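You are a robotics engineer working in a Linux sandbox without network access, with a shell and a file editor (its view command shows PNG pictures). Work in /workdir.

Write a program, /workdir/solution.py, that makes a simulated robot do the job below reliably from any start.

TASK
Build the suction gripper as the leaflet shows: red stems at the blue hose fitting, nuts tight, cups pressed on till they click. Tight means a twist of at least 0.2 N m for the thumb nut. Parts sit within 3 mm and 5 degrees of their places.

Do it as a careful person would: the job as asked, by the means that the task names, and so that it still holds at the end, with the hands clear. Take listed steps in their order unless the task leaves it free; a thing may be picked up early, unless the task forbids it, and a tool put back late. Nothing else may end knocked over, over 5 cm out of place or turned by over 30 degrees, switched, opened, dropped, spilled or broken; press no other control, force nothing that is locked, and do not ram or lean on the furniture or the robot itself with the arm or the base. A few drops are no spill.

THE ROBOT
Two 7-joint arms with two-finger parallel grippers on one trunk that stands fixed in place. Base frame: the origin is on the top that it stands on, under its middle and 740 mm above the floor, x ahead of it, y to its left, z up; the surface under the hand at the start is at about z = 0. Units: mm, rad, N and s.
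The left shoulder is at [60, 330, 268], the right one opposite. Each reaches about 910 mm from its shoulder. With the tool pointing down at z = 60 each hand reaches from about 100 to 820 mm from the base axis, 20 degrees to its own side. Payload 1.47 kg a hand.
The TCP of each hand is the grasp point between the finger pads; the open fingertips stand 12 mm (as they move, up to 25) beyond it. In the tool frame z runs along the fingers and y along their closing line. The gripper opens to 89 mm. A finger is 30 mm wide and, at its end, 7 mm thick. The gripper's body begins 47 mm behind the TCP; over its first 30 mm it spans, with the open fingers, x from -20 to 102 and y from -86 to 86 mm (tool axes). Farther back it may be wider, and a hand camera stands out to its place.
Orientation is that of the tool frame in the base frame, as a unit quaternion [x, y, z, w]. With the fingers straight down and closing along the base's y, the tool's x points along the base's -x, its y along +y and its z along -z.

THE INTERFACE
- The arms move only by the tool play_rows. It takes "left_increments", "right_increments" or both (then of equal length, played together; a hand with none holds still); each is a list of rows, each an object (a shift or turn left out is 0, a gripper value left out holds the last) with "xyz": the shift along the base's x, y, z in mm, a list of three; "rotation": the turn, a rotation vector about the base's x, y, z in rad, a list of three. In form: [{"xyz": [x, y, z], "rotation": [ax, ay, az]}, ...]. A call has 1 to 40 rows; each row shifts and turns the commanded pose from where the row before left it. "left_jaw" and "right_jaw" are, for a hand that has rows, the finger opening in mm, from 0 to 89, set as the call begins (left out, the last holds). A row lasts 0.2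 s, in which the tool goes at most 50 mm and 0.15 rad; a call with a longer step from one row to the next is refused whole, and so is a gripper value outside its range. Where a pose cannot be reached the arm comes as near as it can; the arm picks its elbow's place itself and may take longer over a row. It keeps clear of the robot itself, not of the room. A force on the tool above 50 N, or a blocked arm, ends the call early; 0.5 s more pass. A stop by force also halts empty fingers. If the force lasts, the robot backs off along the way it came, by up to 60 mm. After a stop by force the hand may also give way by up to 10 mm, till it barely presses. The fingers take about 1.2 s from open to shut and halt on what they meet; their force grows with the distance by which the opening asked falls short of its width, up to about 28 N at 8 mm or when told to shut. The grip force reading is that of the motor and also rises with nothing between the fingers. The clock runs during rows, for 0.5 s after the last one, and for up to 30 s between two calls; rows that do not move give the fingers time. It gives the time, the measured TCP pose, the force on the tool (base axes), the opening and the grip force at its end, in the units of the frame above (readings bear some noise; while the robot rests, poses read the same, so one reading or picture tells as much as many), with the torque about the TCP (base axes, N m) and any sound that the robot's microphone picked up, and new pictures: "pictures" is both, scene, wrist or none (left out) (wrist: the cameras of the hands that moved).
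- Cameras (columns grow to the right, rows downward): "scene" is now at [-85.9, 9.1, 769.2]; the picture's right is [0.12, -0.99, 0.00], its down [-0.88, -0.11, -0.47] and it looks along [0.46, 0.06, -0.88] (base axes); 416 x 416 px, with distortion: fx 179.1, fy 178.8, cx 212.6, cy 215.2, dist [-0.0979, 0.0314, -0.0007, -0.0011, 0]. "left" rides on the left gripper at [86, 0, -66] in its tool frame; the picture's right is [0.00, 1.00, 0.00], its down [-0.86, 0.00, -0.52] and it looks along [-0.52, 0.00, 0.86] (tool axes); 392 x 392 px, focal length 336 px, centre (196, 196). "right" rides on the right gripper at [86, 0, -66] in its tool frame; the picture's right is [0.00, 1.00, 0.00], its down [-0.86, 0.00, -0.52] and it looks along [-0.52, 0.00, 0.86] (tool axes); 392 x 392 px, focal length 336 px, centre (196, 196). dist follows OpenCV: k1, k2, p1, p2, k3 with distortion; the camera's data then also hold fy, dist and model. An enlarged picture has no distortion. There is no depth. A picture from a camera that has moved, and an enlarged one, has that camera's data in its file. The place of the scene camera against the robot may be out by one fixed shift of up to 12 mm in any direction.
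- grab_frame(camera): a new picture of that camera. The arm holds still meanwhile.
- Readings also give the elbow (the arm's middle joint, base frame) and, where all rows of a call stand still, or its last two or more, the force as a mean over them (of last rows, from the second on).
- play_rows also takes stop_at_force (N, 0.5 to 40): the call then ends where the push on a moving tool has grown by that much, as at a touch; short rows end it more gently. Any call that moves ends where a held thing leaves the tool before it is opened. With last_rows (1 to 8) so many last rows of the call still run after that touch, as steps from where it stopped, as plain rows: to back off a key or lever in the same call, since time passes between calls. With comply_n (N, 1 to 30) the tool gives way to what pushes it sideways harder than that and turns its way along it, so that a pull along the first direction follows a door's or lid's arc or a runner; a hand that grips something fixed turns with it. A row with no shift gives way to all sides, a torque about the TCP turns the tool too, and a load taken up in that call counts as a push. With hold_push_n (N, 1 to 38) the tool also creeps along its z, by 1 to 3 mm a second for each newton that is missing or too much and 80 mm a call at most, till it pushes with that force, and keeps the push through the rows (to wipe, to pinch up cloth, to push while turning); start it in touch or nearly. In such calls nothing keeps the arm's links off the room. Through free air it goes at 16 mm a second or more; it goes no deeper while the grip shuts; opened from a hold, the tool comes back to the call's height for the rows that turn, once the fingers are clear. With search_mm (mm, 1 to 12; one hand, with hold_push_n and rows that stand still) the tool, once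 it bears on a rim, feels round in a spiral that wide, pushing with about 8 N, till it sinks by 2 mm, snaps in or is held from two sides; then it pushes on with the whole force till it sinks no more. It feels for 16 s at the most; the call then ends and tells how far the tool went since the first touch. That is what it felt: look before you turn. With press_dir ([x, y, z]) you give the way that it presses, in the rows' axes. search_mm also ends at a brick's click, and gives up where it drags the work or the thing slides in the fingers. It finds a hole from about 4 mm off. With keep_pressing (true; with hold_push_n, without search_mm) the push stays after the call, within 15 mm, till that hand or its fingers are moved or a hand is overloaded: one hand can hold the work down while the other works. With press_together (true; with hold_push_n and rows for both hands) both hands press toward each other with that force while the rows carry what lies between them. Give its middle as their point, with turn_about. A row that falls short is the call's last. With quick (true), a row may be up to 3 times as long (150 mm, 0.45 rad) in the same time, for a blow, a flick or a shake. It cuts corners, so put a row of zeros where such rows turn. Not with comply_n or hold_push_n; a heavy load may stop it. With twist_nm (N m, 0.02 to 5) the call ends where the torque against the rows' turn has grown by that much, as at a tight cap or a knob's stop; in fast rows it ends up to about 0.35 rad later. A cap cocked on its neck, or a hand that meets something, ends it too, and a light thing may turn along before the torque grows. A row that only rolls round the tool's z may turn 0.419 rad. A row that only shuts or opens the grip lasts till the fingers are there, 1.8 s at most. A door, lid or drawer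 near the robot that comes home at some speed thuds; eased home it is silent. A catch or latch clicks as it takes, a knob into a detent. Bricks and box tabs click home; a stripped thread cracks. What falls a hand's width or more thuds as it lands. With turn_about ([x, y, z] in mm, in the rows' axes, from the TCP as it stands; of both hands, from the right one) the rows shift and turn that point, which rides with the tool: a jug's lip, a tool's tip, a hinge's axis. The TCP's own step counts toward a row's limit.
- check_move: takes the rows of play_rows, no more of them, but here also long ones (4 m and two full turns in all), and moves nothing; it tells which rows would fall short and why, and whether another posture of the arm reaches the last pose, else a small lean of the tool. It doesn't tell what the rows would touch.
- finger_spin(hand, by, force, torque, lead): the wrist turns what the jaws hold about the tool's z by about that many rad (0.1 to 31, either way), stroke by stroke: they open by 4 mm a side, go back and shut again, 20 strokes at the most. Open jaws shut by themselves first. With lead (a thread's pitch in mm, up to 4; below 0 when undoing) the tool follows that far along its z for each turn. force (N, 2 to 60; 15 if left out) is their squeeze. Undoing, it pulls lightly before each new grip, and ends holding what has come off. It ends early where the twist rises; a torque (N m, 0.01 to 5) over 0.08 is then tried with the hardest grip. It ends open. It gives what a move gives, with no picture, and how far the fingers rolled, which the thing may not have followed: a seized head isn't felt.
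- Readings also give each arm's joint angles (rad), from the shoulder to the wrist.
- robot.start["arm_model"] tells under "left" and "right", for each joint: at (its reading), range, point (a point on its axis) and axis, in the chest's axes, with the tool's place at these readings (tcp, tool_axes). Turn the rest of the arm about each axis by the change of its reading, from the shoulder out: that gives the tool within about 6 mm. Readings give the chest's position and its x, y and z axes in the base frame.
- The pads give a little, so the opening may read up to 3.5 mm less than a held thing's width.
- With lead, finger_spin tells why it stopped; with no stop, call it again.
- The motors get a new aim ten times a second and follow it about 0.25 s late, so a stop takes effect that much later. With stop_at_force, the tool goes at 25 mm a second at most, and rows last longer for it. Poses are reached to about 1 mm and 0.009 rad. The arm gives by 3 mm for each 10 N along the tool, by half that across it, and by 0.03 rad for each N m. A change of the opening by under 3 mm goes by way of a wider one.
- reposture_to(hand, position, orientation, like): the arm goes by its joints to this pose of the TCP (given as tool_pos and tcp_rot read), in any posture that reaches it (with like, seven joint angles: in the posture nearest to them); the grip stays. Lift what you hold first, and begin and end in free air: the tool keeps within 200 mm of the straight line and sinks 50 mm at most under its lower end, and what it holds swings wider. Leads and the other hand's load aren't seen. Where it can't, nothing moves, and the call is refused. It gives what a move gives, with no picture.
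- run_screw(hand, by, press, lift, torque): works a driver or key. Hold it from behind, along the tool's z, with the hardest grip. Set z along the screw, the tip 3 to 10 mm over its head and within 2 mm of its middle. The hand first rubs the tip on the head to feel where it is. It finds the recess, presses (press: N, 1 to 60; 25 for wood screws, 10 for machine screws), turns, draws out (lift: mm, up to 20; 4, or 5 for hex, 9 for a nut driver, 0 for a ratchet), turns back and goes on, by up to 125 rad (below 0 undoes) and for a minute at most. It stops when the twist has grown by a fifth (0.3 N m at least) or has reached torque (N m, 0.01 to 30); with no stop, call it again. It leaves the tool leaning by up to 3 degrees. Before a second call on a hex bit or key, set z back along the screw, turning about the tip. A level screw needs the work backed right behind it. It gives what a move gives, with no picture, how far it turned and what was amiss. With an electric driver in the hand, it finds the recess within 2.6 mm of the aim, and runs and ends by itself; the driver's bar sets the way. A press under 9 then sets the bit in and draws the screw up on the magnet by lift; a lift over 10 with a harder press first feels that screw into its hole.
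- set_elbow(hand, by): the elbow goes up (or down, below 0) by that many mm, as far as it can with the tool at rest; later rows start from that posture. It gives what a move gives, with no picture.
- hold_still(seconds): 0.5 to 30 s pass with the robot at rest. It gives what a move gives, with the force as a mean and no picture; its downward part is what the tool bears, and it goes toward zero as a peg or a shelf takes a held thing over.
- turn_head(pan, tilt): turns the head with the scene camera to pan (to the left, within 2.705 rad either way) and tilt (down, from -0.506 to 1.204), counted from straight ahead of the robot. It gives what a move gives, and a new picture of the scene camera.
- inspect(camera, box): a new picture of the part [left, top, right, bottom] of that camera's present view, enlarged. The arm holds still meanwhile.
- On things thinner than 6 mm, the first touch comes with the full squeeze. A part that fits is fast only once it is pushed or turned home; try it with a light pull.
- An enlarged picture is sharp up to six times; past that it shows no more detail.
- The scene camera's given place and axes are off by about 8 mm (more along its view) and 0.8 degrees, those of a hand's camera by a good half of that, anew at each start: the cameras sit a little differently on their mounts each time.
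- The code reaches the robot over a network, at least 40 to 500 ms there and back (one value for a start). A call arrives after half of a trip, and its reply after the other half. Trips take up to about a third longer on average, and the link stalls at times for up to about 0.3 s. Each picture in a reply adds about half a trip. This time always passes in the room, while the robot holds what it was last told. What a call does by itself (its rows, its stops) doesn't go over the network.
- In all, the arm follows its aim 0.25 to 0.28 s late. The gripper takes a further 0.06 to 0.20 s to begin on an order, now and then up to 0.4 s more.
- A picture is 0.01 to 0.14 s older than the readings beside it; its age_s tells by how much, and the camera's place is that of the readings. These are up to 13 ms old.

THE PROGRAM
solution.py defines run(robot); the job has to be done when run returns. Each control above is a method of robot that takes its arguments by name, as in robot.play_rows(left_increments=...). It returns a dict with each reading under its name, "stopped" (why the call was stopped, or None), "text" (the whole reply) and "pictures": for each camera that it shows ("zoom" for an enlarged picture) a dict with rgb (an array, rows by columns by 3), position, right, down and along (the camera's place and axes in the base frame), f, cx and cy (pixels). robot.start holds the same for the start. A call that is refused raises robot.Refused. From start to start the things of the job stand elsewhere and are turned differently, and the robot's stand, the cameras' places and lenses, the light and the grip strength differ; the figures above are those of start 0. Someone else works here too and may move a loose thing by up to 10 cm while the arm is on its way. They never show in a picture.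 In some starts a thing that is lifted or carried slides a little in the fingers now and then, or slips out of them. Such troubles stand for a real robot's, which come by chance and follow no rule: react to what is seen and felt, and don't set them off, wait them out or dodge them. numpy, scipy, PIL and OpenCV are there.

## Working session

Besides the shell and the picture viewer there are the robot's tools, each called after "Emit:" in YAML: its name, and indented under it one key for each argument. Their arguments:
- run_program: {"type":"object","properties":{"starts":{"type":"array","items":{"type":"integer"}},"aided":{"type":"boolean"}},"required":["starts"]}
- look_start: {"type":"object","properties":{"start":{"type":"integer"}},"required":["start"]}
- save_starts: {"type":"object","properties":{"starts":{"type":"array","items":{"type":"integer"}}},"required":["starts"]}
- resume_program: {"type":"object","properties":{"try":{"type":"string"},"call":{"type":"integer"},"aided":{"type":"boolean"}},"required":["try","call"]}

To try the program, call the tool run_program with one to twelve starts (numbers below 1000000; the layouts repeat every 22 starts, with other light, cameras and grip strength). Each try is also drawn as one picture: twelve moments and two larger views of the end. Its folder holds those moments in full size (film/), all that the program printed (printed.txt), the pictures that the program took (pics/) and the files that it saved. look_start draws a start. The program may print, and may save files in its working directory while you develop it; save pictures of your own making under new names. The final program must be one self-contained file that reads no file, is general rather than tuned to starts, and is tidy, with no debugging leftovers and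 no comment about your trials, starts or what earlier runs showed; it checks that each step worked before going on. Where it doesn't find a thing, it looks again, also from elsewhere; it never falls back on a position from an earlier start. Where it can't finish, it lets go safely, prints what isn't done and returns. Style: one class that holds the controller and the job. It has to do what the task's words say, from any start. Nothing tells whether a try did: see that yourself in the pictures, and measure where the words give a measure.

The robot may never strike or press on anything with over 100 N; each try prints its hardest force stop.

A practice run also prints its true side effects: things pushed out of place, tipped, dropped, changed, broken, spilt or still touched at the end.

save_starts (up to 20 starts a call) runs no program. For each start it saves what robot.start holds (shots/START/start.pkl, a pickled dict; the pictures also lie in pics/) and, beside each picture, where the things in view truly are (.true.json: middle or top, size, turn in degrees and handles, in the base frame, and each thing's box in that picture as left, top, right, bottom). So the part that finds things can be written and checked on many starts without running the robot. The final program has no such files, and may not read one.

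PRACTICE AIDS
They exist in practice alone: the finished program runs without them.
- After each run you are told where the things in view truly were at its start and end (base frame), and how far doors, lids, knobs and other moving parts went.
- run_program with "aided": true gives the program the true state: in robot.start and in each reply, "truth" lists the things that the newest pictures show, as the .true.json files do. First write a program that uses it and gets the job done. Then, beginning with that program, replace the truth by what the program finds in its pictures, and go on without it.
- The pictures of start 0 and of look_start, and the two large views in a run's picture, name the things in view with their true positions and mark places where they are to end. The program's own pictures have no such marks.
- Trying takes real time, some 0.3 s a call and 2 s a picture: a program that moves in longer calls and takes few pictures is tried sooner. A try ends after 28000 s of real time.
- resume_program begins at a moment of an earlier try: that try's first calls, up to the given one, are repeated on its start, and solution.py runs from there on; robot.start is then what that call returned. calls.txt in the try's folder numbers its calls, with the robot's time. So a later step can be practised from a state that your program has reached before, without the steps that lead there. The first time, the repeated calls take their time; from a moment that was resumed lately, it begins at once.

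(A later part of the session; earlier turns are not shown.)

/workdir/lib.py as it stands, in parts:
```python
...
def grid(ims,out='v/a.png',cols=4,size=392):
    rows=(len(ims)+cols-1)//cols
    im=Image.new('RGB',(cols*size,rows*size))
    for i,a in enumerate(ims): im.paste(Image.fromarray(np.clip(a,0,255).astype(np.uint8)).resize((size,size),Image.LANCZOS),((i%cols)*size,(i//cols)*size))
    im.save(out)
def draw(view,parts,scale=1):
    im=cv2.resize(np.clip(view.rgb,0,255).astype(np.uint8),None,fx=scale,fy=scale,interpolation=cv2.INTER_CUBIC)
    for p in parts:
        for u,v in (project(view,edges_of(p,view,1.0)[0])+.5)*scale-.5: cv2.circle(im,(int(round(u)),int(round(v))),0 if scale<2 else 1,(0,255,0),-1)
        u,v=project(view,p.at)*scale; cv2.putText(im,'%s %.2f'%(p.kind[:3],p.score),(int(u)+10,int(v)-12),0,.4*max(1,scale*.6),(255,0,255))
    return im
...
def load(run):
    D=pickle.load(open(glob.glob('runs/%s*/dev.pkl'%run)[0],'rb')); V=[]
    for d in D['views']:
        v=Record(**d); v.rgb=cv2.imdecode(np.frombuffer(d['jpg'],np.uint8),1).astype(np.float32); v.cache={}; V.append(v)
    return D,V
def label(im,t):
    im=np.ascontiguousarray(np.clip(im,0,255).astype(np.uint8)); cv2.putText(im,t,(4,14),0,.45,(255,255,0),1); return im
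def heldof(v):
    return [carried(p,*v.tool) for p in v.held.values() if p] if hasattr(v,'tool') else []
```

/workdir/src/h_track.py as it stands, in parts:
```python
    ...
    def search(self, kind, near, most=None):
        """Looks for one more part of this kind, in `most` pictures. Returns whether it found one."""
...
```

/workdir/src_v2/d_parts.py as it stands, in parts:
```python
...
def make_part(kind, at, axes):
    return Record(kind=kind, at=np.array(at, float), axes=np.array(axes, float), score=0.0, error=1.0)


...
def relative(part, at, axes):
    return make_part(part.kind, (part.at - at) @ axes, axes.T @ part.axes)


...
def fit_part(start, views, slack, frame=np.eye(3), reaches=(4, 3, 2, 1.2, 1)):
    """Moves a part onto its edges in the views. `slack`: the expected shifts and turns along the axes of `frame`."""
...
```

```bash
cd /workdir && grep -h "tighten ->" runs/01[0-9]*/log.txt | cut -c1-100; for r in 015_start6 016_start9; do grep -h "finger_spin" runs/$r/log.txt | cut -c1-12,100-260; done; grep -h "jaw': 0.0" runs/019_start5/log.txt | cut -c1-140 | head -30
```

```text
 556  928.5   tighten -> True M [0.18, 0.16, 0.27] z 103.0
 598 1139.0   tighten -> True M [0.03, -0.02, 0.29] z 104.4
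 638 1355.9   tighten -> True M [-0.06, -0.06, 0.29] z 99.7
 704 1606.7   tighten -> True M [-0.13, -0.02, 0.33] z 104.7
 524  838.6   tighten -> False M [0.02, 0.02, 0.18] z 100.0
 574 1059.2   tighten -> True M [0.15, -0.12, 0.27] z 104.1
 617 1287.3   tighten -> True M [0.01, -0.05, 0.28] z 102.8
 682 1517.3   tighten -> True M [0.15, 0.03, 0.27] z 100.8
 416  763.2   tighten -> True M [-0.14, -0.08, 0.28] z 100.8
 455  964.6   tighten -> True M [-0.06, -0.12, 0.25] z 102.4
 547 1237.2   tighten -> True M [-0.03, -0.02, 0.35] z 103.7
 584 1432.5   tighten -> True M [-0.03, 0.01, 0.29] z 103.2
 595 1132.4   tighten -> True M [0.22, -0.02, 0.28] z 102.7
 636 1362.9   tighten -> False M [-0.26, 0.06, 0.24] z 100.8
 687 1611.4   tighten -> True M [0.1, -0.03, 0.32] z 102.6
 730 1843.7   tighten -> True M [0.14, 0.01, 0.29] z 101.0
 602 1231.4   tighten -> True M [0.02, 0.01, 0.28] z 98.7
 560 1325.6   tighten -> True M [0.01, -0.11, 0.3] z 97.6
 224  418.1   tighten -> True M [0.08, -0.05, 0.19] z 102.8
 310  606.7   tighten -> True M [0.1, -0.06, 0.07] z 103.4
 217  436.9   tighten -> True M [0.02, -0.2, 0.06] z 103.6
 409  645.0 4} | fingers rolled: 19.199 strokes: 7 | F [0.0, 0.1, -0.3] M [-0.02, 0.01, 0.0] w 38.6 z 105.5
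 410  705.9 4} | fingers rolled: 15.708 strokes: 6 | F [-0.6, -0.3, -0.4] M [0.01, 0.01, 0.01] w 38.6 z 101.9
 411  729.7 4} | fingers rolled: 1.501 strokes: 3 stopped: the twist at the wrist rose to the torque asked for | F [-0.1, 0.2, 0.4] M [0.0, -0.01, 0.01] w 38.6 z 101.0
 414  760.2 4} | fingers rolled: 2.95 strokes: 4 stopped: the twist at the wrist rose to the torque asked for | F [0.1, 0.8, -0.4] M [-0.01, 0.01, 0.0] w 38.6 z 100.8
 451  876.5 4} | fingers rolled: 19.199 strokes: 7 | F [0.2, -0.2, -0.3] M [0.04, -0.02, -0.01] w 38.4 z 105.9
 452  937.6 4} | fingers rolled: 15.708 strokes: 6 | F [0.3, 0.0, 0.3] M [0.01, 0.04, 0.01] w 38.4 z 102.7
 453  961.6 4} | fingers rolled: 1.501 strokes: 3 stopped: the twist at the wrist rose to the torque asked for | F [-0.4, 0.5, -0.1] M [0.02, 0.01, 0.02] w 38.4 z 102.4
 543 1150.0 04} | fingers rolled: 19.199 strokes: 7 | F [0.7, 0.7, -0.1] M [-0.01, -0.01, 0.0] w 38.8 z 106.3
 544 1210.3 04} | fingers rolled: 15.708 strokes: 6 | F [-0.1, 0.1, -0.3] M [0.0, 0.01, -0.02] w 38.8 z 104.0
 545 1234.0 04} | fingers rolled: 1.501 strokes: 3 stopped: the twist at the wrist rose to the torque asked for | F [0.6, -0.5, 0.7] M [0.02, 0.01, 0.01] w 38.8 z 103.7
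 580 1344.6 04} | fingers rolled: 19.199 strokes: 7 | F [-0.2, -0.2, 0.0] M [-0.02, 0.03, 0.0] w 39.0 z 106.9
 581 1405.7 04} | fingers rolled: 15.708 strokes: 6 | F [0.3, 0.0, 0.2] M [-0.02, 0.02, 0.02] w 39.0 z 103.6
 582 1429.4 04} | fingers rolled: 1.484 strokes: 3 stopped: the twist at the wrist rose to the torque asked for | F [0.3, 0.1, 0.0] M [0.02, 0.02, -0.02] w 39.5 z 103.2
 548 1038.0 lled: 19.199 strokes: 7 | F [0.7, 0.7, -0.3] M [-0.04, -0.01, -0.01] w 38.4 z 106.6
 549 1100.0 lled: 15.708 strokes: 6 | F [0.5, 0.3, -1.0] M [-0.01, 0.0, 0.01] w 38.4 z 104.8
 550 1134.0 lled: 1.501 strokes: 4 stopped: the twist at the wrist rose to the torque asked for | F [-0.5, -0.1, -0.2] M [0.02, 0.02, 0.03] w 38.7 z 104.6
 553 1211.6 lled: 13.404 strokes: 8 | F [-0.1, -0.2, -0.6] M [0.0, 0.02, -0.04] w 39.1 z 100.2
 554 1276.6 lled: 9.477 strokes: 8 | F [0.0, 0.0, 0.4] M [0.01, -0.02, 0.02] w 37.7 z 98.1
 555 1305.3 lled: 3.211 strokes: 4 stopped: it turns too hard, or the strokes slip, at about 0.35 N m | F [0.1, 0.3, -0.5] M [-0.03, 0.01, -0.01] w 38.4 z 97.8
 558 1321.6 lled: 0.175 strokes: 2 stopped: the twist at the wrist rose to the torque asked for | F [0.6, -0.7, -0.4] M [0.05, -0.01, 0.01] w 39.3 z 97.6
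 197  391.5      > play_rows {'left_jaw': 0.0} |  | F [0.8, 0.4, 0.2] M [0.03, 0.16, 0.08] w 25.1 z 104.1
 198  393.8      > play_rows {'left_jaw': 0.0} |  | F [0.7, -0.7, -0.5] M [0.07, 0.03, 0.05] w 25.1 z 104.1
 199  396.0      > play_rows {'left_jaw': 0.0} |  | F [0.3, -0.5, -0.2] M [-0.07, -0.21, 0.04] w 25.1 z 104.1
 203  405.9      > play_rows {'left_jaw': 0.0} |  | F [2.2, 3.9, 1.0] M [0.08, -0.05, 0.19] w 25.3 z 102.7
 204  408.3      > play_rows {'left_jaw': 0.0} |  | F [-0.9, -0.6, -0.3] M [0.1, 0.15, 0.12] w 25.3 z 102.7
 205  410.4      > play_rows {'left_jaw': 0.0} |  | F [-0.8, -0.1, -0.2] M [0.04, 0.16, 0.1] w 25.3 z 102.6
 206  412.7      > play_rows {'left_jaw': 0.0} |  | F [0.8, -0.5, -0.3] M [-0.03, 0.01, 0.19] w 25.3 z 102.6
 207  414.9      > play_rows {'left_jaw': 0.0} |  | F [-0.3, 1.2, 0.0] M [-0.09, -0.33, 0.11] w 25.3 z 102.5
 208  417.2      > play_rows {'left_jaw': 0.0} |  | F [3.0, 0.6, -0.6] M [0.05, 0.11, 0.13] w 25.3 z 102.5
 209  419.5      > play_rows {'left_jaw': 0.0} |  | F [-1.6, -0.3, 0.5] M [-0.1, -0.22, 0.02] w 25.3 z 102.5
 213  427.7      > play_rows {'left_jaw': 0.0} |  | F [-1.8, -0.7, 0.9] M [-0.04, -0.02, 0.07] w 25.8 z 103.7
 214  430.0      > play_rows {'left_jaw': 0.0} |  | F [-4.9, -0.7, 2.0] M [-0.01, -0.1, 0.12] w 25.8 z 103.7
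 215  432.2      > play_rows {'left_jaw': 0.0} |  | F [1.3, -0.7, 0.0] M [0.01, -0.05, 0.25] w 25.8 z 103.7
 216  434.6      > play_rows {'left_jaw': 0.0} |  | F [0.5, 0.5, -0.2] M [0.0, -0.09, 0.18] w 25.8 z 103.6
 217  436.9      > play_rows {'left_jaw': 0.0} |  | F [-0.5, 0.9, 0.1] M [0.02, -0.2, 0.06] w 25.8 z 103.6
 325  671.9      > play_rows {'right_jaw': 0.0} |  | F [-2.4, -1.0, 0.7] M [0.13, 0.26, 0.01] w 25.4 z 103.0
```

```bash
cd /workdir && cat > solution.py <<'E'
import numpy as np
from scipy.spatial.transform import Rotation as R
def run(robot):
    H='left'
    def nut():
        r=robot.grab_frame(camera=H)
        o=min((o for o in r['truth'] if 'nut' in o['name']),key=lambda o:np.linalg.norm(np.array(o['centre'])-[222,234,81]))
        return o['yaw']
    def yaw(r):
        m=R.from_quat(r[H+'_tcp_rot']).as_matrix(); return np.arctan2(m[1,1],m[0,1])
    def rows(a,jaw=None,**k):
        if jaw is not None: k[H+'_jaw']=jaw
        return robot.play_rows(**{H+'_increments':[{'rotation':[0,0,x]} for x in a]},**k)
    def chatter(n=5):
        return np.array([robot.hold_still(seconds=0.5)[H+'_moment'] for _ in range(n)])
    r=rows([0.05]*6); print('loosened',nut(),r[H+'_tool_pos'],r[H+'_tcp_rot'])
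    for dz in (0,-4):
        rows([0],33.0); robot.play_rows(left_increments=[{'xyz':[0,0,dz]}])
        for jaw in (22,20,18,0):
            rows([0],33.0); r=rows([0,0],float(jaw)); c=chatter()
            print('dz',dz,'jaw',jaw,'gf',r[H+'_grip_force'],'w',r[H+'_grip_width'],'M mean',c.mean(0).round(2),'sd',c.std(0).round(2),'nut',nut(),'F',r[H+'_wrist_force'],flush=True)
    rows([0],33.0); rows([0,0],20.0)
    for k in range(26):
        r=rows([-0.02]*3)
        print('tool %.1f nut %d'%(np.degrees(yaw(r)),nut()),'M',r[H+'_moment'],'w',r[H+'_grip_width'],'gf',r[H+'_grip_force'],flush=True)
E
```

```text
(no output)
```

Emit:
resume_program:
  try: "019_start16"
  call: 197
  aided: true

```text
start 16: the program ran to its end; ended at 504 s after 124 calls; force stops 0; side effects: clamp nut is still touched; picture: runs/021_start16/film.png
truly, at the start (base frame, mm): long stem middle [217.0, -82.0, 34.0], turned -101.0 degrees; dust filter middle [374.0, 215.0, 9.0], turned -119.0 degrees; long stem middle [176.0, 29.0, 34.0], turned 35.0 degrees; short stem middle [316.0, -107.0, 25.0], turned -96.0 degrees; short stem middle [355.0, -288.0, 25.0], turned 56.0 degrees; clamp bar middle [381.0, 439.0, 5.0], turned 90.0 degrees; clamp bar middle [461.0, -172.0, 5.0], turned -148.0 degrees; thumb nut middle [77.0, -92.0, 9.0], turned 39.0 degrees; suction cup middle [418.0, 540.0, 13.0], turned -40.0 degrees; thumb nut middle [123.0, -8.0, 9.0], turned 83.0 degrees; suction cup middle [411.0, 477.0, 14.0], turned 93.0 degrees; thumb nut middle [109.0, -234.0, 9.0], turned -144.0 degrees; suction cup middle [356.0, 446.0, 13.0], turned -171.0 degrees; thumb nut middle [313.0, -209.0, 9.0], turned -92.0 degrees; suction cup middle [244.0, 333.0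, 23.0], turned -101.0 degrees; leaflet middle [536.0, 178.0, 133.0], turned -94.0 degrees
truly, at the end (base frame, mm): long stem middle [217.0, -82.0, 34.0], turned -101.0 degrees; dust filter middle [374.0, 215.0, 9.0], turned -119.0 degrees; long stem middle [176.0, 29.0, 34.0], turned 35.0 degrees; short stem middle [316.0, -107.0, 25.0], turned -96.0 degrees; short stem middle [355.0, -288.0, 25.0], turned 56.0 degrees; clamp bar middle [221.0, 141.0, 67.0], turned -90.0 degrees; thumb nut middle [77.0, -92.0, 9.0], turned 39.0 degrees; thumb nut middle [222.0, 234.0, 81.0], turned 59.0 degrees; thumb nut middle [109.0, -234.0, 9.0], turned -144.0 degrees; suction cup middle [372.0, 139.0, 13.0], turned 128.0 degrees; thumb nut middle [313.0, -209.0, 9.0], turned -92.0 degrees; suction cup middle [244.0, 333.0, 23.0], turned -101.0 degrees; parts board middle [252.0, 435.0, 9.0], turned -88.0 degrees; leaflet middle [536.0, 178.0, 133.0], turned -94.0 degrees; torch middle [617.0, -300.0, 22.0], turned -104.0 degrees
loosened 89.0 [222.3, 234.4, 103.0] [-0.382, 0.924, -0.002, -0.008]
dz 0 jaw 22 gf 8.1 w 25.2 M mean [-0.01  0.01  0.01] sd [0.06 0.08 0.03] nut 89.0 F [0.1, 0.3, 0.5]
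dz 0 jaw 20 gf 13.7 w 25.2 M mean [ 0.05  0.02 -0.01] sd [0.08 0.07 0.03] nut 90.0 F [0.0, 0.2, 0.5]
dz 0 jaw 18 gf 17.0 w 25.0 M mean [-0.01  0.   -0.01] sd [0.12 0.09 0.03] nut 90.0 F [0.0, 0.6, 1.7]
dz 0 jaw 0 gf 28.4 w 25.0 M mean [-0.02 -0.05  0.02] sd [0.14 0.14 0.02] nut 90.0 F [-1.3, 1.5, 1.1]
dz -4 jaw 22 gf 6.4 w 25.2 M mean [0.02 0.03 0.  ] sd [0.02 0.04 0.01] nut 90.0 F [-1.2, 1.8, 0.4]
dz -4 jaw 20 gf 13.4 w 24.9 M mean [-0.01  0.02  0.  ] sd [0.07 0.07 0.02] nut 90.0 F [0.1, 0.5, 0.8]
dz -4 jaw 18 gf 16.7 w 24.6 M mean [0.04 0.03 0.  ] sd [0.1  0.13 0.02] nut 90.0 F [-1.2, 0.4, 0.7]
dz -4 jaw 0 gf 27.9 w 24.6 M mean [ 0.07  0.05 -0.01] sd [0.13 0.12 0.04] nut 90.0 F [-0.2, 0.6, 1.1]
tool 131.5 nut 86 M [-0.08, -0.04, -0.03] w 24.8 gf 12.4
tool 128.5 nut 84 M [0.06, 0.09, 0.06] w 24.8 gf 12.1
tool 125.0 nut 80 M [0.05, 0.02, 0.08] w 24.8 gf 12.4
tool 121.5 nut 77 M [-0.05, -0.06, 0.06] w 25.0 gf 12.0
tool 118.0 nut 74 M [0.13, -0.03, 0.05] w 25.0 gf 12.3
tool 114.8 nut 72 M [-0.01, -0.02, 0.12] w 25.0 gf 12.2
tool 111.2 nut 69 M [-0.02, -0.07, 0.1] w 25.0 gf 11.8
tool 107.6 nut 65 M [-0.04, -0.07, 0.19] w 25.0 gf 12.7
tool 104.2 nut 63 M [0.02, -0.05, 0.13] w 25.0 gf 12.3
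tool 100.8 nut 62 M [-0.04, -0.02, 0.2] w 25.6 gf 13.0
tool 97.5 nut 62 M [-0.12, -0.07, 0.14] w 25.6 gf 14.0
tool 93.9 nut 62 M [0.0, -0.03, 0.13] w 26.2 gf 13.1
tool 90.2 nut 62 M [0.09, 0.02, 0.06] w 26.2 gf 13.4
tool 87.1 nut 62 M [-0.02, 0.02, 0.11] w 25.6 gf 14.0
tool 83.3 nut 62 M [-0.03, 0.04, 0.07] w 25.6 gf 13.2
tool 80.0 nut 62 M [-0.03, 0.02, 0.05] w 25.1 gf 12.3
tool 76.8 nut 61 M [-0.08, 0.01, 0.16] w 25.1 gf 12.1
tool 73.4 nut 61 M [0.02, -0.05, 0.13] w 25.1 gf 12.6
tool 69.7 nut 60 M [-0.05, -0.09, 0.18] w 25.4 gf 12.6
tool 66.3 nut 60 M [-0.04, 0.0, 0.17] w 25.4 gf 13.1
tool 62.8 nut 60 M [-0.08, 0.03, 0.16] w 25.4 gf 13.9
tool 59.5 nut 59 M [0.05, 0.0, 0.08] w 26.0 gf 13.2
tool 55.9 nut 59 M [-0.04, -0.04, 0.05] w 25.3 gf 13.4
tool 52.4 nut 59 M [0.0, 0.02, 0.11] w 25.3 gf 13.1
tool 48.8 nut 59 M [-0.11, -0.05, -0.01] w 25.0 gf 12.1
tool 45.8 nut 59 M [-0.06, 0.07, 0.12] w 25.0 gf 12.5
```

```bash
cd /workdir && head -12 runs/021_start16/printed.txt | cut -c1-220
```

```text
loosened 89.0 [222.3, 234.4, 103.0] [-0.382, 0.924, -0.002, -0.008]
dz 0 jaw 22 gf 8.1 w 25.2 M mean [-0.01  0.01  0.01] sd [0.06 0.08 0.03] nut 89.0 F [0.1, 0.3, 0.5]
dz 0 jaw 20 gf 13.7 w 25.2 M mean [ 0.05  0.02 -0.01] sd [0.08 0.07 0.03] nut 90.0 F [0.0, 0.2, 0.5]
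dz 0 jaw 18 gf 17.0 w 25.0 M mean [-0.01  0.   -0.01] sd [0.12 0.09 0.03] nut 90.0 F [0.0, 0.6, 1.7]
dz 0 jaw 0 gf 28.4 w 25.0 M mean [-0.02 -0.05  0.02] sd [0.14 0.14 0.02] nut 90.0 F [-1.3, 1.5, 1.1]
dz -4 jaw 22 gf 6.4 w 25.2 M mean [0.02 0.03 0.  ] sd [0.02 0.04 0.01] nut 90.0 F [-1.2, 1.8, 0.4]
dz -4 jaw 20 gf 13.4 w 24.9 M mean [-0.01  0.02  0.  ] sd [0.07 0.07 0.02] nut 90.0 F [0.1, 0.5, 0.8]
dz -4 jaw 18 gf 16.7 w 24.6 M mean [0.04 0.03 0.  ] sd [0.1  0.13 0.02] nut 90.0 F [-1.2, 0.4, 0.7]
dz -4 jaw 0 gf 27.9 w 24.6 M mean [ 0.07  0.05 -0.01] sd [0.13 0.12 0.04] nut 90.0 F [-0.2, 0.6, 1.1]
tool 131.5 nut 86 M [-0.08, -0.04, -0.03] w 24.8 gf 12.4
tool 128.5 nut 84 M [0.06, 0.09, 0.06] w 24.8 gf 12.1
tool 125.0 nut 80 M [0.05, 0.02, 0.08] w 24.8 gf 12.4
```

```bash
cd /workdir && cut -c1-230 runs/019_start3/log.txt | awk 'NR<=60' | tail -45; cut -c1-200 runs/019_start3/log.txt | grep "travel failed" | cut -c14- | sort | uniq -c | sort -rn | head -30
```

```text
        nut [  17.5 -135.5    9. ] T0 s0.84
        grey stem [ 138.6 -164.1   24.5] T0 s0.81
        bar [ 188.2 -217.7    5. ] T0 s0.84
        grey stem [ 110.2 -120.4   24.5] T0 s0.84
        red stem [ 93.9 -32.3  33.5] T0 s0.64
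  79   81.1  install 8 bar [255.9 154.2  67. ] T0 s0.00 real 134
  87  112.2   examine -> True right bar [ 191.3 -216.6    5.6] T0 s0.74 true-err [ 0.3 -0.6  0.6] T0
  92  121.5   take -> False direct False right pose [ 191.94 -216.25   29.62    3.65   -0.25] jaw 41 cost 10.6 w 41.0
  98  129.1   examine -> True right bar [ 123.5 -259.     5. ] T0 s0.60 true-err [ 0.5 -1.   0. ] T0
  99  129.1     check: (row 8: the arm would meet the robot's body; short by 22.0 mm and 0.0 rad; no clear posture reaches the last pose from here; it does with the tool tur
  99  129.1   travel failed right [ 137.48 -251.33   59.5     3.64   -0.45] strain 0.81
 105  140.8   examine -> True right bar [ 123.8 -258.3    5.4] T0 s0.61 true-err [ 0.8 -0.3  0.4] T0
 106  140.8     check: (row 9: the arm would meet the robot's body; short by 8.0 mm and 0.0 rad; no clear posture reaches the last pose from here; it does with the tool turn
 106  140.8   travel failed right [ 143.93 -247.28   57.59    3.64   -0.58] strain 0.53
 107  140.8     check: (row 8: the arm would meet the robot's body; short by 19.0 mm and 0.0 rad; no clear posture reaches the last pose from here; it does with the tool tur
 107  140.8   travel failed right [ 137.65 -250.73   59.5     3.64   -0.45] strain 0.81
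 110  149.2     check: (row 17: the arm would meet the robot's body; short by 18.0 mm and 0.0 rad; no clear posture reaches the last pose from here; it does with the tool tu
 110  149.2   travel failed left [ 143.93 -247.28   57.59    3.64   -0.58] strain 0.53
 116  158.2   examine -> True right bar [ 123.6 -258.3    5.2] T1 s0.61 true-err [ 0.6 -0.3  0.2] T0
 117  158.2     check: (row 8: the arm would meet the robot's body; short by 22.0 mm and 0.0 rad; no clear posture reaches the last pose from here; it does with the tool tur
 117  158.2   travel failed right [ 137.52 -250.72   59.5     3.64   -0.45] strain 0.81
 123  169.8   examine -> True right bar [ 123.7 -258.3    5. ] T1 s0.60 true-err [ 0.7 -0.3  0. ] T0
 124  169.8     check: (row 8: the arm would meet the robot's body; short by 23.0 mm and 0.0 rad; no clear posture reaches the last pose from here; it does with the tool tur
 124  169.8   travel failed right [ 137.72 -250.67   59.5     3.64   -0.45] strain 0.81
 130  181.9   examine -> True right bar [ 123.7 -258.3    5.3] T1 s0.61 true-err [ 0.7 -0.3  0.3] T0
 131  181.9     check: (row 8: the arm would meet the robot's body; short by 23.0 mm and 0.0 rad; no clear posture reaches the last pose from here; it does with the tool tur
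 131  181.9   travel failed right [ 137.59 -250.69   59.5     3.64   -0.45] strain 0.81
 137  194.4   examine -> True right bar [ 123.7 -258.1    5.3] T1 s0.61 true-err [ 0.7 -0.1  0.3] T0
 138  194.4     check: (row 9: the arm would meet the robot's body; short by 9.0 mm and 0.0 rad; no clear posture reaches the last pose from here; it does with the tool turn
 138  194.4   travel failed right [ 143.88 -247.06   57.59    3.64   -0.58] strain 0.53
 139  194.4     check: (row 8: the arm would meet the robot's body; short by 21.0 mm and 0.0 rad; no clear posture reaches the last pose from here; it does with the tool tur
 139  194.4   travel failed right [ 137.58 -250.51   59.5     3.64   -0.45] strain 0.81
 142  202.4     check: (row 17: the arm would meet the robot's body; short by 18.0 mm and 0.0 rad; no clear posture reaches the last pose from here; it does with the tool tu
 142  202.4   travel failed left [ 143.88 -247.06   57.59    3.64   -0.58] strain 0.53
 148  211.6   examine -> True right bar [ 123.7 -258.6    5.1] T1 s0.61 true-err [ 0.7 -0.6  0.1] T0
 149  211.6     check: (row 8: the arm would meet the robot's body; short by 22.0 mm and 0.0 rad; no clear posture reaches the last pose from here; it does with the tool tur
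 149  211.6   travel failed right [ 137.71 -250.95   59.5     3.64   -0.45] strain 0.81
 155  223.5   examine -> True right bar [ 123.6 -258.2    5.2] T1 s0.61 true-err [ 0.6 -0.2  0.2] T0
 156  223.5     check: (row 8: the arm would meet the robot's body; short by 21.0 mm and 0.0 rad; no clear posture reaches the last pose from here; it does with the tool tur
 156  223.5   travel failed right [ 137.56 -250.6    59.5     3.64   -0.45] strain 0.81
 162  235.4   examine -> True right bar [ 123.6 -258.     5.5] T1 s0.61 true-err [0.6 0.  0.5] T0
 163  235.4     check: (row 9: the arm would meet the robot's body; short by 9.0 mm and 0.0 rad; no clear posture reaches the last pose from here; it does with the tool turn
 163  235.4   travel failed right [ 143.73 -246.96   57.64    3.64   -0.58] strain 0.53
 164  235.4     check: (row 8: the arm would meet the robot's body; short by 21.0 mm and 0.0 rad; no clear posture reaches the last pose from here; it does with the tool tur
 164  235.4   travel failed right [ 137.45 -250.41   59.55    3.64   -0.45] strain 0.81
      1  travel failed right [ 144.05 -247.25   57.59    3.64   -0.58] strain 0.53
      1  travel failed right [ 144.02 -247.21   57.65    3.64   -0.58] strain 0.53
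      1  travel failed right [ 143.93 -247.28   57.59    3.64   -0.58] strain 0.53
      1  travel failed right [ 143.88 -247.3    57.69    3.64   -0.58] strain 0.53
      1  travel failed right [ 143.88 -247.06   57.59    3.64   -0.58] strain 0.53
      1  travel failed right [ 143.86 -246.97   57.62    3.64   -0.58] strain 0.53
      1  travel failed right [ 143.8  -246.98   57.59    3.64   -0.58] strain 0.53
      1  travel failed right [ 143.73 -246.96   57.64    3.64   -0.58] strain 0.53
      1  travel failed right [ 137.77 -250.94   59.5     3.64   -0.45] strain 0.81
      1  travel failed right [ 137.76 -250.71   59.5     3.64   -0.45] strain 0.81
      1  travel failed right [ 137.76 -250.64   59.55    3.64   -0.45] strain 0.81
      1  travel failed right [ 137.74 -250.7    59.5     3.64   -0.45] strain 0.81
      1  travel failed right [ 137.72 -250.73   59.5     3.64   -0.45] strain 0.81
      1  travel failed right [ 137.72 -250.67   59.5     3.64   -0.45] strain 0.81
      1  travel failed right [ 137.71 -250.95   59.5     3.64   -0.45] strain 0.81
      1  travel failed right [ 137.65 -250.73   59.5     3.64   -0.45] strain 0.81
      1  travel failed right [ 137.63 -250.76   59.5     3.64   -0.45] strain 0.81
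      1  travel failed right [ 137.63 -250.75   59.5     3.64   -0.45] strain 0.81
      1  travel failed right [ 137.6  -250.75   59.59    3.64   -0.45] strain 0.81
      1  travel failed right [ 137.59 -250.69   59.5     3.64   -0.45] strain 0.81
      1  travel failed right [ 137.58 -250.51   59.5     3.64   -0.45] strain 0.81
      1  travel failed right [ 137.57 -250.42   59.52    3.64   -0.45] strain 0.81
      1  travel failed right [ 137.56 -250.6    59.5     3.64   -0.45] strain 0.81
      1  travel failed right [ 137.52 -250.72   59.5     3.64   -0.45] strain 0.81
      1  travel failed right [ 137.51 -250.43   59.5     3.64   -0.45] strain 0.81
      1  travel failed right [ 137.48 -251.33   59.5     3.64   -0.45] strain 0.81
      1  travel failed right [ 137.45 -250.41   59.55    3.64   -0.45] strain 0.81
      1  travel failed left [271.12  80.61 238.    -4.61   0.  ] strain 0.00
      1  travel failed left [ 144.05 -247.25   57.59    3.64   -0.58] strain 0.53
      1  travel failed left [ 144.02 -247.21   57.65    3.64   -0.58] strain 0.53
```

```bash
cd /workdir && cat offl.py lay.py pv.py stats.py; sed -n 20,40p lib.py; cut -c1-250 runs/019_start5/log.txt | grep -v "> play_rows" | tail -42
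```

```text
from lib import *
class Fake:
    Refused=KeyError
    def __init__(s,r): s.start=r
def builder(run,key=None):
    D=pickle.load(open(glob.glob('runs/%s/dev.pkl'%run)[0],'rb'))
    ks=[k for k in D['states'] if key is None or k[1]==key]
    d=pickle.loads(D['states'][ks[-1]]); r=d.pop('readings'); d.pop('n')
    b=Builder(Fake(r)); vars(b).update(d); b.fixed=fixed_points(b.manifold,b.leaflet); b.seats=seats_on(b.manifold)
    return b
from lib import *
import os
NAME={'dust filter':'filter','long stem':'red stem','short stem':'grey stem','clamp bar':'bar','thumb nut':'nut','suction cup':'cup'}
def things(n):
    T=[]
    for f in glob.glob('shots/%d/pics/*.true.json'%n):
        for o in json.load(open(f))['things']:
            if not any(o['name']==q['name'] and o['centre']==q['centre'] for q in T): T.append(o)
    return T
def layout(n):
    T=things(n); S=pickle.load(open('shots/%d/start.pkl'%n,'rb'))
    b=Builder(Record(start=S,Refused=KeyError))
    f='shots/%d/bench.pkl'%n
    if not os.path.exists(f):
        b.find_bench(); m=b.manifold; l=b.leaflet
        for r in glob.glob('runs/01[56]_start%d/dev.pkl'%n):
            D=pickle.load(open(r,'rb')); m,l=D['m'],D['leaflet']
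        pickle.dump((m,l),open(f,'wb'))
    b.manifold,b.leaflet=pickle.load(open(f,'rb')); b.fixed=fixed_points(b.manifold,b.leaflet); b.seats=seats_on(b.manifold)
    for o in T:
        if o['name'] in NAME:
            k=NAME[o['name']]; ax=turn(UP*np.radians(o['yaw'])); p=make_part(k,[*o['centre'][:2],hang(k,ax)],ax); p.score=.9; b.loose.append(p)
        if o['name']=='parts board': b.board=make_part('board',[*o['centre'][:2],5],turn(UP*np.radians(o['yaw'])))
    return b
if __name__=='__main__':
    for n in range(20):
        b=layout(n); out=[]
        for k,seat in enumerate(b.seats):
            part=make_part(seat.kind,[300,0,hang(seat.kind,np.eye(3))],np.eye(3))
            held=next(grips_on(part,(0.0,)))[1]
            loose=b.loose; b.loose=[]
            ok=[b.seat_pose(h,held,seat)[1] for h in SHOULDER]; b.loose=loose
            out.append(''.join(h[0] if p is not None else '-' for h,p in zip(SHOULDER,ok)))
            b.fitted[k]=seat
        print(n,b.manifold,b.leaflet,' '.join(out),flush=True)
from lib import *
D,V=load(sys.argv[1]); sel=sys.argv[2].split(',')
def ok(v): return any((s.isdigit() and v.n==int(s)) or s==v.why or ('-' in s and int(s.split('-')[0])<=v.n<=int(s.split('-')[1])) for s in sel)
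vs=[v for v in V if ok(v)][:16]
cols=int(sys.argv[3]) if len(sys.argv)>3 else 4
grid([label(draw(v,heldof(v)),'%d %s'%(v.n,v.why)) for v in vs],cols=cols,size=int(sys.argv[4]) if len(sys.argv)>4 else 392)
print([(v.n,v.why) for v in vs])
import sys,glob,re,numpy as np
for f in sorted(glob.glob('runs/%s*/log.txt'%sys.argv[1]),key=lambda f:int(re.search(r'start(\d+)',f)[1])):
    L=open(f).read().splitlines(); prev=None; kind=''; out=[]
    for i,l in enumerate(L):
        m=re.search(r'install (\d+) (\D+) \[',l)
        if m: kind=m[2]
        if 'examine ->' in l: prev=None
        m=re.search(r'check_held -> at \[(.*?)\] axis \[(.*?)\] s(\S+)',l)
        if m:
            a=np.array((m[1]+' '+m[2]).split(),float)
            if prev is not None and (np.linalg.norm(a[:3]-prev[:3])>1.5 or abs(a[3]-prev[3])>.04): out.append('slide@%s %s %s'%(l.split()[0],kind,(a-prev)[:4].round(2)))
            prev=a
        for k in ('install -> False','check_held -> False','take -> False','examine -> False','put_in -> False','bring -> False','tighten -> False','leant','Traceback','thud','crack'):
            if k in l: out.append('%s@%s %s'%(k.replace(' -> False','!'),l.split()[0],kind))
        if re.search(r'confirm -> \d+ False',l): out.append('confirm!@%s %s'%(l.split()[0],kind))
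    print(f.split('/')[1],L[-1].split()[1] if L else '','; '.join(out[:14]))
    D=pickle.load(open(glob.glob('runs/%s*/dev.pkl'%run)[0],'rb')); V=[]
    for d in D['views']:
        v=Record(**d); v.rgb=cv2.imdecode(np.frombuffer(d['jpg'],np.uint8),1).astype(np.float32); v.cache={}; V.append(v)
    return D,V
def label(im,t):
    im=np.ascontiguousarray(np.clip(im,0,255).astype(np.uint8)); cv2.putText(im,t,(4,14),0,.45,(255,255,0),1); return im
def heldof(v):
    return [carried(p,*v.tool) for p in v.held.values() if p] if hasattr(v,'tool') else []
 108  184.7    check_held -> at [11.    0.08 22.06] axis [-0.25  0.   -0.97] true-err [-0.5  0.5  0.1] T0
 113  194.4   set_down -> cup [371.3 139.9  13.1] T0 s0.00 pitch -0.25
 120  205.9   examine -> True left bar [355.7 415.8   4.8] T0 s0.76 true-err [-0.3 -0.2 -0.2] T0
 129  223.4    check_held -> at [ 8.84 -0.01 22.46] axis [ 0.  0. -1.] true-err [ 0.4 -0.4 -0. ] T0
 129  223.4   take -> True direct True left pose [356.06 424.75  26.47   1.53   0.  ] jaw 41 cost 1.7 w 25.9
 134  231.4    check_held -> at [ 8.81 -0.04 22.58] axis [ 0.  0. -1.] true-err [-0.3  0.2  0.1] T1
 137  237.2   bring -> True [-0.46 -0.36 54.69]
 139  247.5   put_in -> True [-0.04 -0.69  0.04]
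 143  252.7   confirm -> 8 True true-err [-0.2  1.2  0. ] T0
 143  252.7  install -> True
 143  252.7  install 10 nut [221.9 235.2  81. ] T0 s0.00 real 380
 147  258.7    travel failed left [116.58  18.   101.34   2.09   0.  ] strain 0.05
 147  258.7    travel failed left [121.09  23.88 101.34   2.88   0.  ] strain 0.08
 150  266.2   examine -> True left nut [111.7  26.4   9. ] T0 s0.91 true-err [-0.3  0.4 -0. ] T0
 160  284.6    check_held -> at [ 0.36 -0.   21.46] axis [-0.    0.01 -1.  ] true-err [-0.4  0.3  0.5] T0
 160  284.6   take -> True direct True left pose [111.74  26.4   31.16   2.36   0.  ] jaw 41 cost 0.8 w 25.9
 164  291.3    check_held -> at [ 0.3   0.02 21.47] axis [-0.    0.01 -1.  ] true-err [ 0.2 -0.1  0.1] T0
 167  297.0   bring -> True [-0.26  0.26 13.83]
 169  301.2   put_in -> True [-0.02 -0.75  6.33]
 217  436.9   tighten -> True M [0.02, -0.2, 0.06] z 103.6
 221  441.5   confirm -> 10 True true-err [-0.1  1.2  0. ] T0
 221  441.5  install -> True
 221  441.5  install 12 nut [221.8  45.2  81. ] T0 s0.00 real 622
 230  458.6   examine -> True right nut [281.1   4.3   9. ] T0 s0.66 true-err [0.1 0.3 0. ] T0
 235  471.1   take -> False direct True right pose [282.41  -0.57  31.16   4.97   0.  ] jaw 41 cost 1.1 w 40.5
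 235  471.1    travel failed right [  33.68 -126.89  140.93    5.61    0.  ] strain 0.65
 242  482.1   examine -> True right nut [  64.5 -137.1    9. ] T0 s0.88 true-err [-0.5 -0.1 -0. ] T0
 251  497.8    check_held -> at [ 1.01 -0.02 24.04] axis [-0.43  0.   -0.9 ] true-err [-0.3  0.2  0.2] T0
 251  497.8   take -> True direct False right pose [  66.82 -128.42   30.69    4.45   -0.45] jaw 41 cost 3.9 w 25.7
 251  497.8   set_down right
 257  507.6    check_held -> at [ 0.96 -0.03 24.02] axis [-0.43  0.   -0.9 ] true-err [-0.6  0.3 -0.2] T0
 262  517.9   set_down -> nut [371.9 -99.3   9.3] T0 s0.00 pitch -0.45
 268  528.5   examine -> True right nut [281.1   4.3   9. ] T0 s0.65 true-err [ 0.1  0.3 -0. ] T0
 273  541.2   take -> False direct True right pose [282.42  -0.56  31.16   4.97   0.  ] jaw 41 cost 1.1 w 40.9
 279  550.5   examine -> True right nut [371.7 -99.7   9. ] T0 s0.95 true-err [-0.3 -0.7 -0. ] T0
 288  565.7    check_held -> at [-1.49  0.01 22.68] axis [ 0.01 -0.   -1.  ] true-err [ 0.3 -0.9  0. ] T0
 288  565.7   take -> True direct True right pose [371.72 -99.67  31.16   4.71   0.  ] jaw 41 cost 0.8 w 25.5
 291  570.5    check_held -> at [-3.63  0.04 24.36] axis [ 0.01 -0.   -1.  ] true-err [-1.3 -2.2 -1.6] T0
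 294  576.0   bring -> True [ 0.65  0.56 13.93]
 297  584.4   put_in -> True [-1.28 -1.54  4.61]
 327  674.0  travel failed right [ 330.13 -199.51  320.     -3.19    0.  ] strain 0.00
 329  676.3  travel failed right [ 420.18 -156.01  320.     -3.19    0.  ] strain 0.00
```

```bash
cd /workdir && for f in runs/015_start{7,9,5,11,1,10} runs/016_start{7,9,5} runs/019_start{12,16}; do echo == $f; grep -E "install [0-9]|check_held|take ->" $f/log.txt | python -c "
import sys,re,numpy as np
prev=None
for l in sys.stdin:
    m=re.search(r'install (\d+) (\D+) \[',l)
    if m: kind=m[2]; prev=None; continue
    if 'take ->' in l: continue
    m=re.search(r'at \[(.*?)\] axis \[(.*?)\].*true-err \[(.*?)\] T(\d+)',l)
    if not m: continue
    a=np.array((m[1]+' '+m[2]).split(),float); e=np.array(m[3].split(),float)
    if np.linalg.norm(e)>1.8 or prev is not None and np.linalg.norm(a[:3]-prev[:3])>1.5: print('  ',l.split()[0],kind,'at',a[:4],'prev',None if prev is None else prev[:4],'err',e,'T',m[4])
    prev=a
"; done
```

```text
== runs/015_start7
   143 filter at [ 0.15  0.07 25.99 -0.  ] prev [ 3.    0.09 22.73 -0.43] err [-1.2 -0.3 -0.6] T 0
== runs/015_start9
== runs/015_start5
   114 filter at [-8.220e+00  2.000e-02  2.787e+01 -4.300e-01] prev [ 1.880e+00 -2.000e-02  2.415e+01 -4.400e-01] err [0.3 0.1 0.6] T 0
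   140 filter at [-0.6  -0.03 25.97  0.07] prev [-8.3   0.03 27.81 -0.43] err [ 0.5  0.3 -0.5] T 0
== runs/015_start11
   295 red stem at [0.47 0.07 8.01 0.01] prev [ 1.32  0.1  22.35 -0.25] err [-0.3  0.3 -0. ] T 0
== runs/015_start1
== runs/015_start10
   183 filter at [-4.000e-01  2.000e-02  2.516e+01  0.000e+00] prev [ 3.38e+00 -2.00e-02  2.39e+01 -4.40e-01] err [ 0.3 -0.1 -0.3] T 0
   664 nut at [ 1.400e-01  0.000e+00  2.229e+01 -1.000e-02] prev [ 1.330e+00  2.000e-02  2.324e+01 -4.400e-01] err [-0.   0.  -0.6] T 0
   737 cup at [-1.084e+01  0.000e+00  2.455e+01 -2.000e-02] prev None err [-1.   0.2 -1.5] T 1
== runs/016_start7
   100 filter at [-1.9   0.06 26.92  0.  ] prev None err [-1.5 -0.  -1.6] T 0
   243 filter at [ 2.090e+00  1.000e-02  2.454e+01 -5.500e-01] prev None err [-1.  -1.5  0.6] T 0
   292 filter at [-1.2   0.05 24.4  -0.  ] prev [ 2.07  0.05 24.51 -0.55] err [-0.4  0.5 -0.7] T 0
   462 bar at [ 0.39  0.05 22.85 -0.  ] prev None err [ 0.2  1.8 -0.7] T 0
   465 bar at [ 0.25  0.07 27.44  0.  ] prev [ 0.39  0.05 22.85 -0.  ] err [-0.   1.6 -0.6] T 0
   532 bar at [-8.500e-01  8.000e-02  2.131e+01  1.000e-02] prev [ 0.97  0.05 22.64 -0.  ] err [ 0.1  1.2 -0.5] T 0
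   535 bar at [-9.200e-01  1.200e-01  2.449e+01  1.000e-02] prev [-8.500e-01  8.000e-02  2.131e+01  1.000e-02] err [ 0.3  0.9 -1.5] T 0
   571 nut at [-2.15  0.2  22.77  0.  ] prev None err [-2.  -0.7 -1.7] T 1
   577 nut at [-2.18  0.29 22.82  0.  ] prev [-2.15  0.2  22.77  0.  ] err [-1.3 -2.4 -1. ] T 1
   722 nut at [-2.23  0.18 22.85  0.  ] prev [ 1.49  0.13 23.67 -0.44] err [-1.6 -0.5 -0.7] T 0
   725 nut at [-2.28  0.29 22.88 -0.  ] prev [-2.23  0.18 22.85  0.  ] err [-1.1 -1.  -1.1] T 0
   764 cup at [ 0.05 -0.04 23.44  0.  ] prev [ 0.08 -0.06 23.4   0.  ] err [-0.3  1.5 -1.1] T 1
== runs/016_start9
   203 filter at [-8.800e-01 -1.000e-02  2.627e+01 -0.000e+00] prev None err [-1.3 -1.2 -1.2] T 0
   276 red stem at [-1.38 -0.17 18.52 -0.43] prev [-1.25 -0.1  15.   -0.43] err [-0.2 -1.1 -0.2] T 1
   298 red stem at [ 0.08 -0.09  9.93 -0.  ] prev [-1.38 -0.17 18.52 -0.43] err [-0.2  0.3  0.6] T 0
   301 red stem at [ 1.06 -0.16 15.99 -0.  ] prev [ 0.08 -0.09  9.93 -0.  ] err [0.4 0.6 0.7] T 1
   493 bar at [-2.000e-02 -2.000e-02  2.215e+01  1.000e-02] prev [-2.88 -0.05 23.51  0.43] err [ 0.   1.2 -0.1] T 0
   496 bar at [-1.300e-01  3.000e-02  2.215e+01  1.000e-02] prev [-2.000e-02 -2.000e-02  2.215e+01  1.000e-02] err [-0.5  1.8 -0.7] T 0
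   621 nut at [ 0.64 -0.05 21.83 -0.  ] prev [12.25  0.17 31.52 -0.55] err [-0.5 -0.4 -0. ] T 0
   686 nut at [-1.45 -0.03 23.56 -0.  ] prev None err [ 1.7  0.9 -1. ] T 0
   689 nut at [-1.45 -0.04 23.63 -0.  ] prev [-1.45 -0.03 23.56 -0.  ] err [ 0.8  1.5 -1.3] T 1
   732 cup at [-1.510e+00 -2.500e-01  2.399e+01 -1.000e-02] prev [-1.62 -0.19 23.92 -0.  ] err [ 0.  -1.5 -1. ] T 0
   761 cup at [-1.41  0.12 24.87 -0.  ] prev None err [ 1.2  0.8 -1.1] T 1
   765 cup at [-1.4   0.16 24.93 -0.  ] prev [-1.41  0.12 24.87 -0.  ] err [ 1.5 -0.6 -0.8] T 1
   802 cup at [-1.760e+00 -2.100e-01  2.375e+01 -1.000e-02] prev [-1.71e+00 -1.40e-01  2.37e+01 -1.00e-02] err [ 0.3 -0.  -1.9] T 0
   864 cup at [-4.62  0.05 21.59  0.75] prev [ 1.82  0.1  19.48  0.57] err [-1.8  0.5  1.4] T 57
   890 cup at [-0.35  0.1  23.67 -0.  ] prev [-4.68  0.1  21.73  0.75] err [-0.6 -0.1  0.3] T 0
== runs/016_start5
   132 filter at [ 2.63e+00 -1.00e-02  2.48e+01 -5.50e-01] prev [ 0.77 -0.06 24.1  -0.43] err [-0.7  0.4  0.3] T 0
   260 filter at [ 7.57 -0.03 21.78  0.99] prev [-4.65 -0.   21.62  1.  ] err [ 0.5 -0.   0.4] T 90
   268 filter at [ 5.72 -0.05 24.    0.99] prev [ 7.57 -0.03 21.78  0.99] err [-1.9 -0.  -3. ] T 3
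   269 filter at [ 5.71 -0.06 24.02  0.99] prev [ 5.72 -0.05 24.    0.99] err [-1.9 -0.  -3. ] T 3
   275 filter at [ 5.66 -0.07 24.01  0.99] prev [ 5.71 -0.06 24.02  0.99] err [ 0.7 -1.7 -1.9] T 87
   455 filter at [-1.232e+01 -1.000e-02  2.305e+01  9.800e-01] prev [-3.72 -0.06 22.37 -0.99] err [-0.5  0.6  0.8] T 90
   600 filter at [-1.27  0.03 26.36  0.  ] prev [ 2.780e+00 -2.000e-02  2.599e+01 -5.500e-01] err [ 0.  -0.6 -0.8] T 1
   775 grey stem at [ 0.04 -0.09 18.39  0.  ] prev [ 0.9  -0.09 21.44 -0.43] err [-0.3  0.4 -0.4] T 0
   856 bar at [ 9.280e+00 -1.500e-01  2.096e+01 -1.000e-02] prev [ 9.84 -0.07 23.66 -0.25] err [-0.4  0.8 -0.3] T 0
   895 bar at [-1.600e+00 -1.200e-01  2.675e+01  1.000e-02] prev [-0.98 -0.15 22.71  0.  ] err [-0.2 -0.7 -1.1] T 0
   934 nut at [-1.41 -0.03 22.81  0.25] prev None err [-0.3 -1.8 -1.7] T 0
   941 nut at [-1.46 -0.05 22.75  0.25] prev [-1.41 -0.03 22.81  0.25] err [ 1.6 -0.8 -1. ] T 0
   1165 nut at [-2.87 -0.05 24.    0.  ] prev [ 0.39 -0.07 22.75  0.  ] err [-1.6 -1.4 -1. ] T 0
   1171 nut at [-2.88 -0.06 24.02  0.  ] prev [-2.87 -0.05 24.    0.  ] err [-2.5 -0.7 -1.3] T 0
   1200 nut at [-0.11 -0.05 22.48 -0.  ] prev [-2.88 -0.06 24.02  0.  ] err [-0.7 -0.1 -0.2] T 0
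   1340 nut at [-0.38 -0.04 21.39 -0.  ] prev [-1.31 -0.07 22.67 -0.  ] err [-0.9 -0.1 -0.1] T 0
   1444 nut at [-1.26 -0.04 21.96 -0.  ] prev [ 0.09 -0.09 23.04 -0.  ] err [-1.  0.  0.] T 0
   1477 nut at [ 0.39 -0.04 22.19 -0.  ] prev [-1.32 -0.06 21.97 -0.  ] err [ 0.  -0.2 -0.3] T 0
   1578 nut at [-2.12 -0.05 24.43 -0.  ] prev [-0.31 -0.06 22.28 -0.  ] err [-1.8 -1.2 -1.4] T 2
   1584 nut at [-2.12 -0.06 24.45 -0.  ] prev [-2.12 -0.05 24.43 -0.  ] err [-2.4 -1.4 -1.4] T 1
   1613 nut at [-3.300e-01 -6.000e-02  2.274e+01 -1.000e-02] prev [-2.12 -0.06 24.45 -0.  ] err [-0.7  0.6 -0.1] T 0
== runs/019_start12
== runs/019_start16
   97 bar at [ 7.81  0.08 21.77 -0.  ] prev None err [-2.  -0.3  1.1] T 0
   104 bar at [ 6.35  0.1  22.93 -0.  ] prev [ 7.81  0.08 21.77 -0.  ] err [-1.7  2.4 -0.5] T 0
   127 bar at [-1.91  0.09 21.89  0.  ] prev [ 6.35  0.1  22.93 -0.  ] err [-1.5 -1.4 -0.9] T 0
   130 bar at [-1.910e+00  3.300e-01  2.194e+01  1.000e-02] prev [-1.91  0.09 21.89  0.  ] err [ 0.5 -2.2 -0.9] T 0
   160 nut at [-4.7   0.04 23.75 -0.  ] prev None err [ 1.9  3.5 -1.3] T 0
   164 nut at [-4.83  0.05 23.73 -0.  ] prev [-4.7   0.04 23.75 -0.  ] err [-4.3  2.3 -1.4] T 0
   245 nut at [-1.790e+00  7.000e-02  2.319e+01 -1.000e-02] prev None err [-3.4  2.1 -1. ] T 0
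   251 nut at [-1.800e+00  9.000e-02  2.329e+01 -1.000e-02] prev [-1.790e+00  7.000e-02  2.319e+01 -1.000e-02] err [-2.2  3.7 -1.6] T 1
```

```bash
cd /workdir && cat > /tmp/q.py <<'E'
exec(open('lib.py').read())
ims=[]
for run,ns in (('019_start16',(160,164,245,251)),('019_start5',(160,288,291))):
    D,V=load(run)
    for v in V:
        if v.n in ns and v.why=='check_held':
            exp=heldof(v)[0]
            T=min((o for o in v.truth if 'nut' in o['name']),key=lambda o:np.linalg.norm(exp.at-o['centre']))
            tr=make_part('nut',T['centre'],exp.axes)
            fits=[fit_part(exp,[v],(s,.25,s,.005,t,.005),v.tool[1],r) for s,t,r in ((0.4, 0.01, (1.5, 1.2, 1)), (4, 0.01, (8, 6, 4, 3, 2, 1.2, 1)),(4, 0.2, (8, 6, 4, 3, 2, 1.2, 1)))]
            print(run,v.n,'true',relative(tr,*v.tool).at,'exp',relative(exp,*v.tool).at,[(relative(f,*v.tool).at,round(f.score,2)) for f in fits])
            ims.append(label(draw(v,[fits[0]]),'%s %d'%(run,v.n)))
grid(ims)
E
python /tmp/q.py; grep calibrate runs/019_start16/log.txt
```

```text
019_start16 160 true [-3.85 -0.31 22.53] exp [-0.13 -0.   22.23] [(array([-0.23, -0.02, 22.11]), 0.08), (array([-4.7 ,  0.04, 23.75]), 0.96), (array([-4.16,  0.03, 23.2 ]), 0.93)]
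019_start16 164 true [-2.21 -0.44 22.37] exp [-4.71  0.04 23.75] [(array([-4.83,  0.05, 23.73]), 0.95), (array([-5.37,  0.08, 24.37]), 0.96), (array([-5.19,  0.08, 24.19]), 0.96)]
019_start16 245 true [-0.18 -0.09 22.68] exp [ 1.42  0.   22.13] [(array([ 0.98,  0.01, 21.72]), 0.31), (array([-1.79,  0.07, 23.19]), 0.98), (array([-1.6 ,  0.07, 22.99]), 0.98)]
019_start16 251 true [-0.36 -0.66 21.7 ] exp [-1.79  0.07 23.19] [(array([-1.8 ,  0.09, 23.29]), 0.97), (array([-2.21,  0.1 , 23.74]), 0.98), (array([-2.25,  0.1 , 23.78]), 0.98)]
019_start5 160 true [ 0.96 -0.11 21.66] exp [ 0.42 -0.   21.44] [(array([ 0.36, -0.  , 21.46]), 0.85), (array([-1.03,  0.03, 22.5 ]), 0.87), (array([-0.86,  0.03, 22.35]), 0.87)]
019_start5 288 true [-1.06 -0.13 22.44] exp [-1.55  0.   22.52] [(array([-1.49,  0.01, 22.68]), 0.85), (array([-3.14,  0.07, 23.92]), 0.88), (array([-2.93,  0.06, 23.72]), 0.88)]
019_start5 291 true [-0.65 -0.23 22.27] exp [-1.49  0.01 22.68] [(array([-1.49,  0.01, 22.77]), 0.83), (array([-3.63,  0.04, 24.36]), 0.93), (array([-2.89,  0.02, 23.72]), 0.93)]
  24   27.8  calibrate -> ('right', array([251.8 , 139.95,   1.58]))
  62   73.0  calibrate -> ('left', array([251.24, 140.27,   1.57]))
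```

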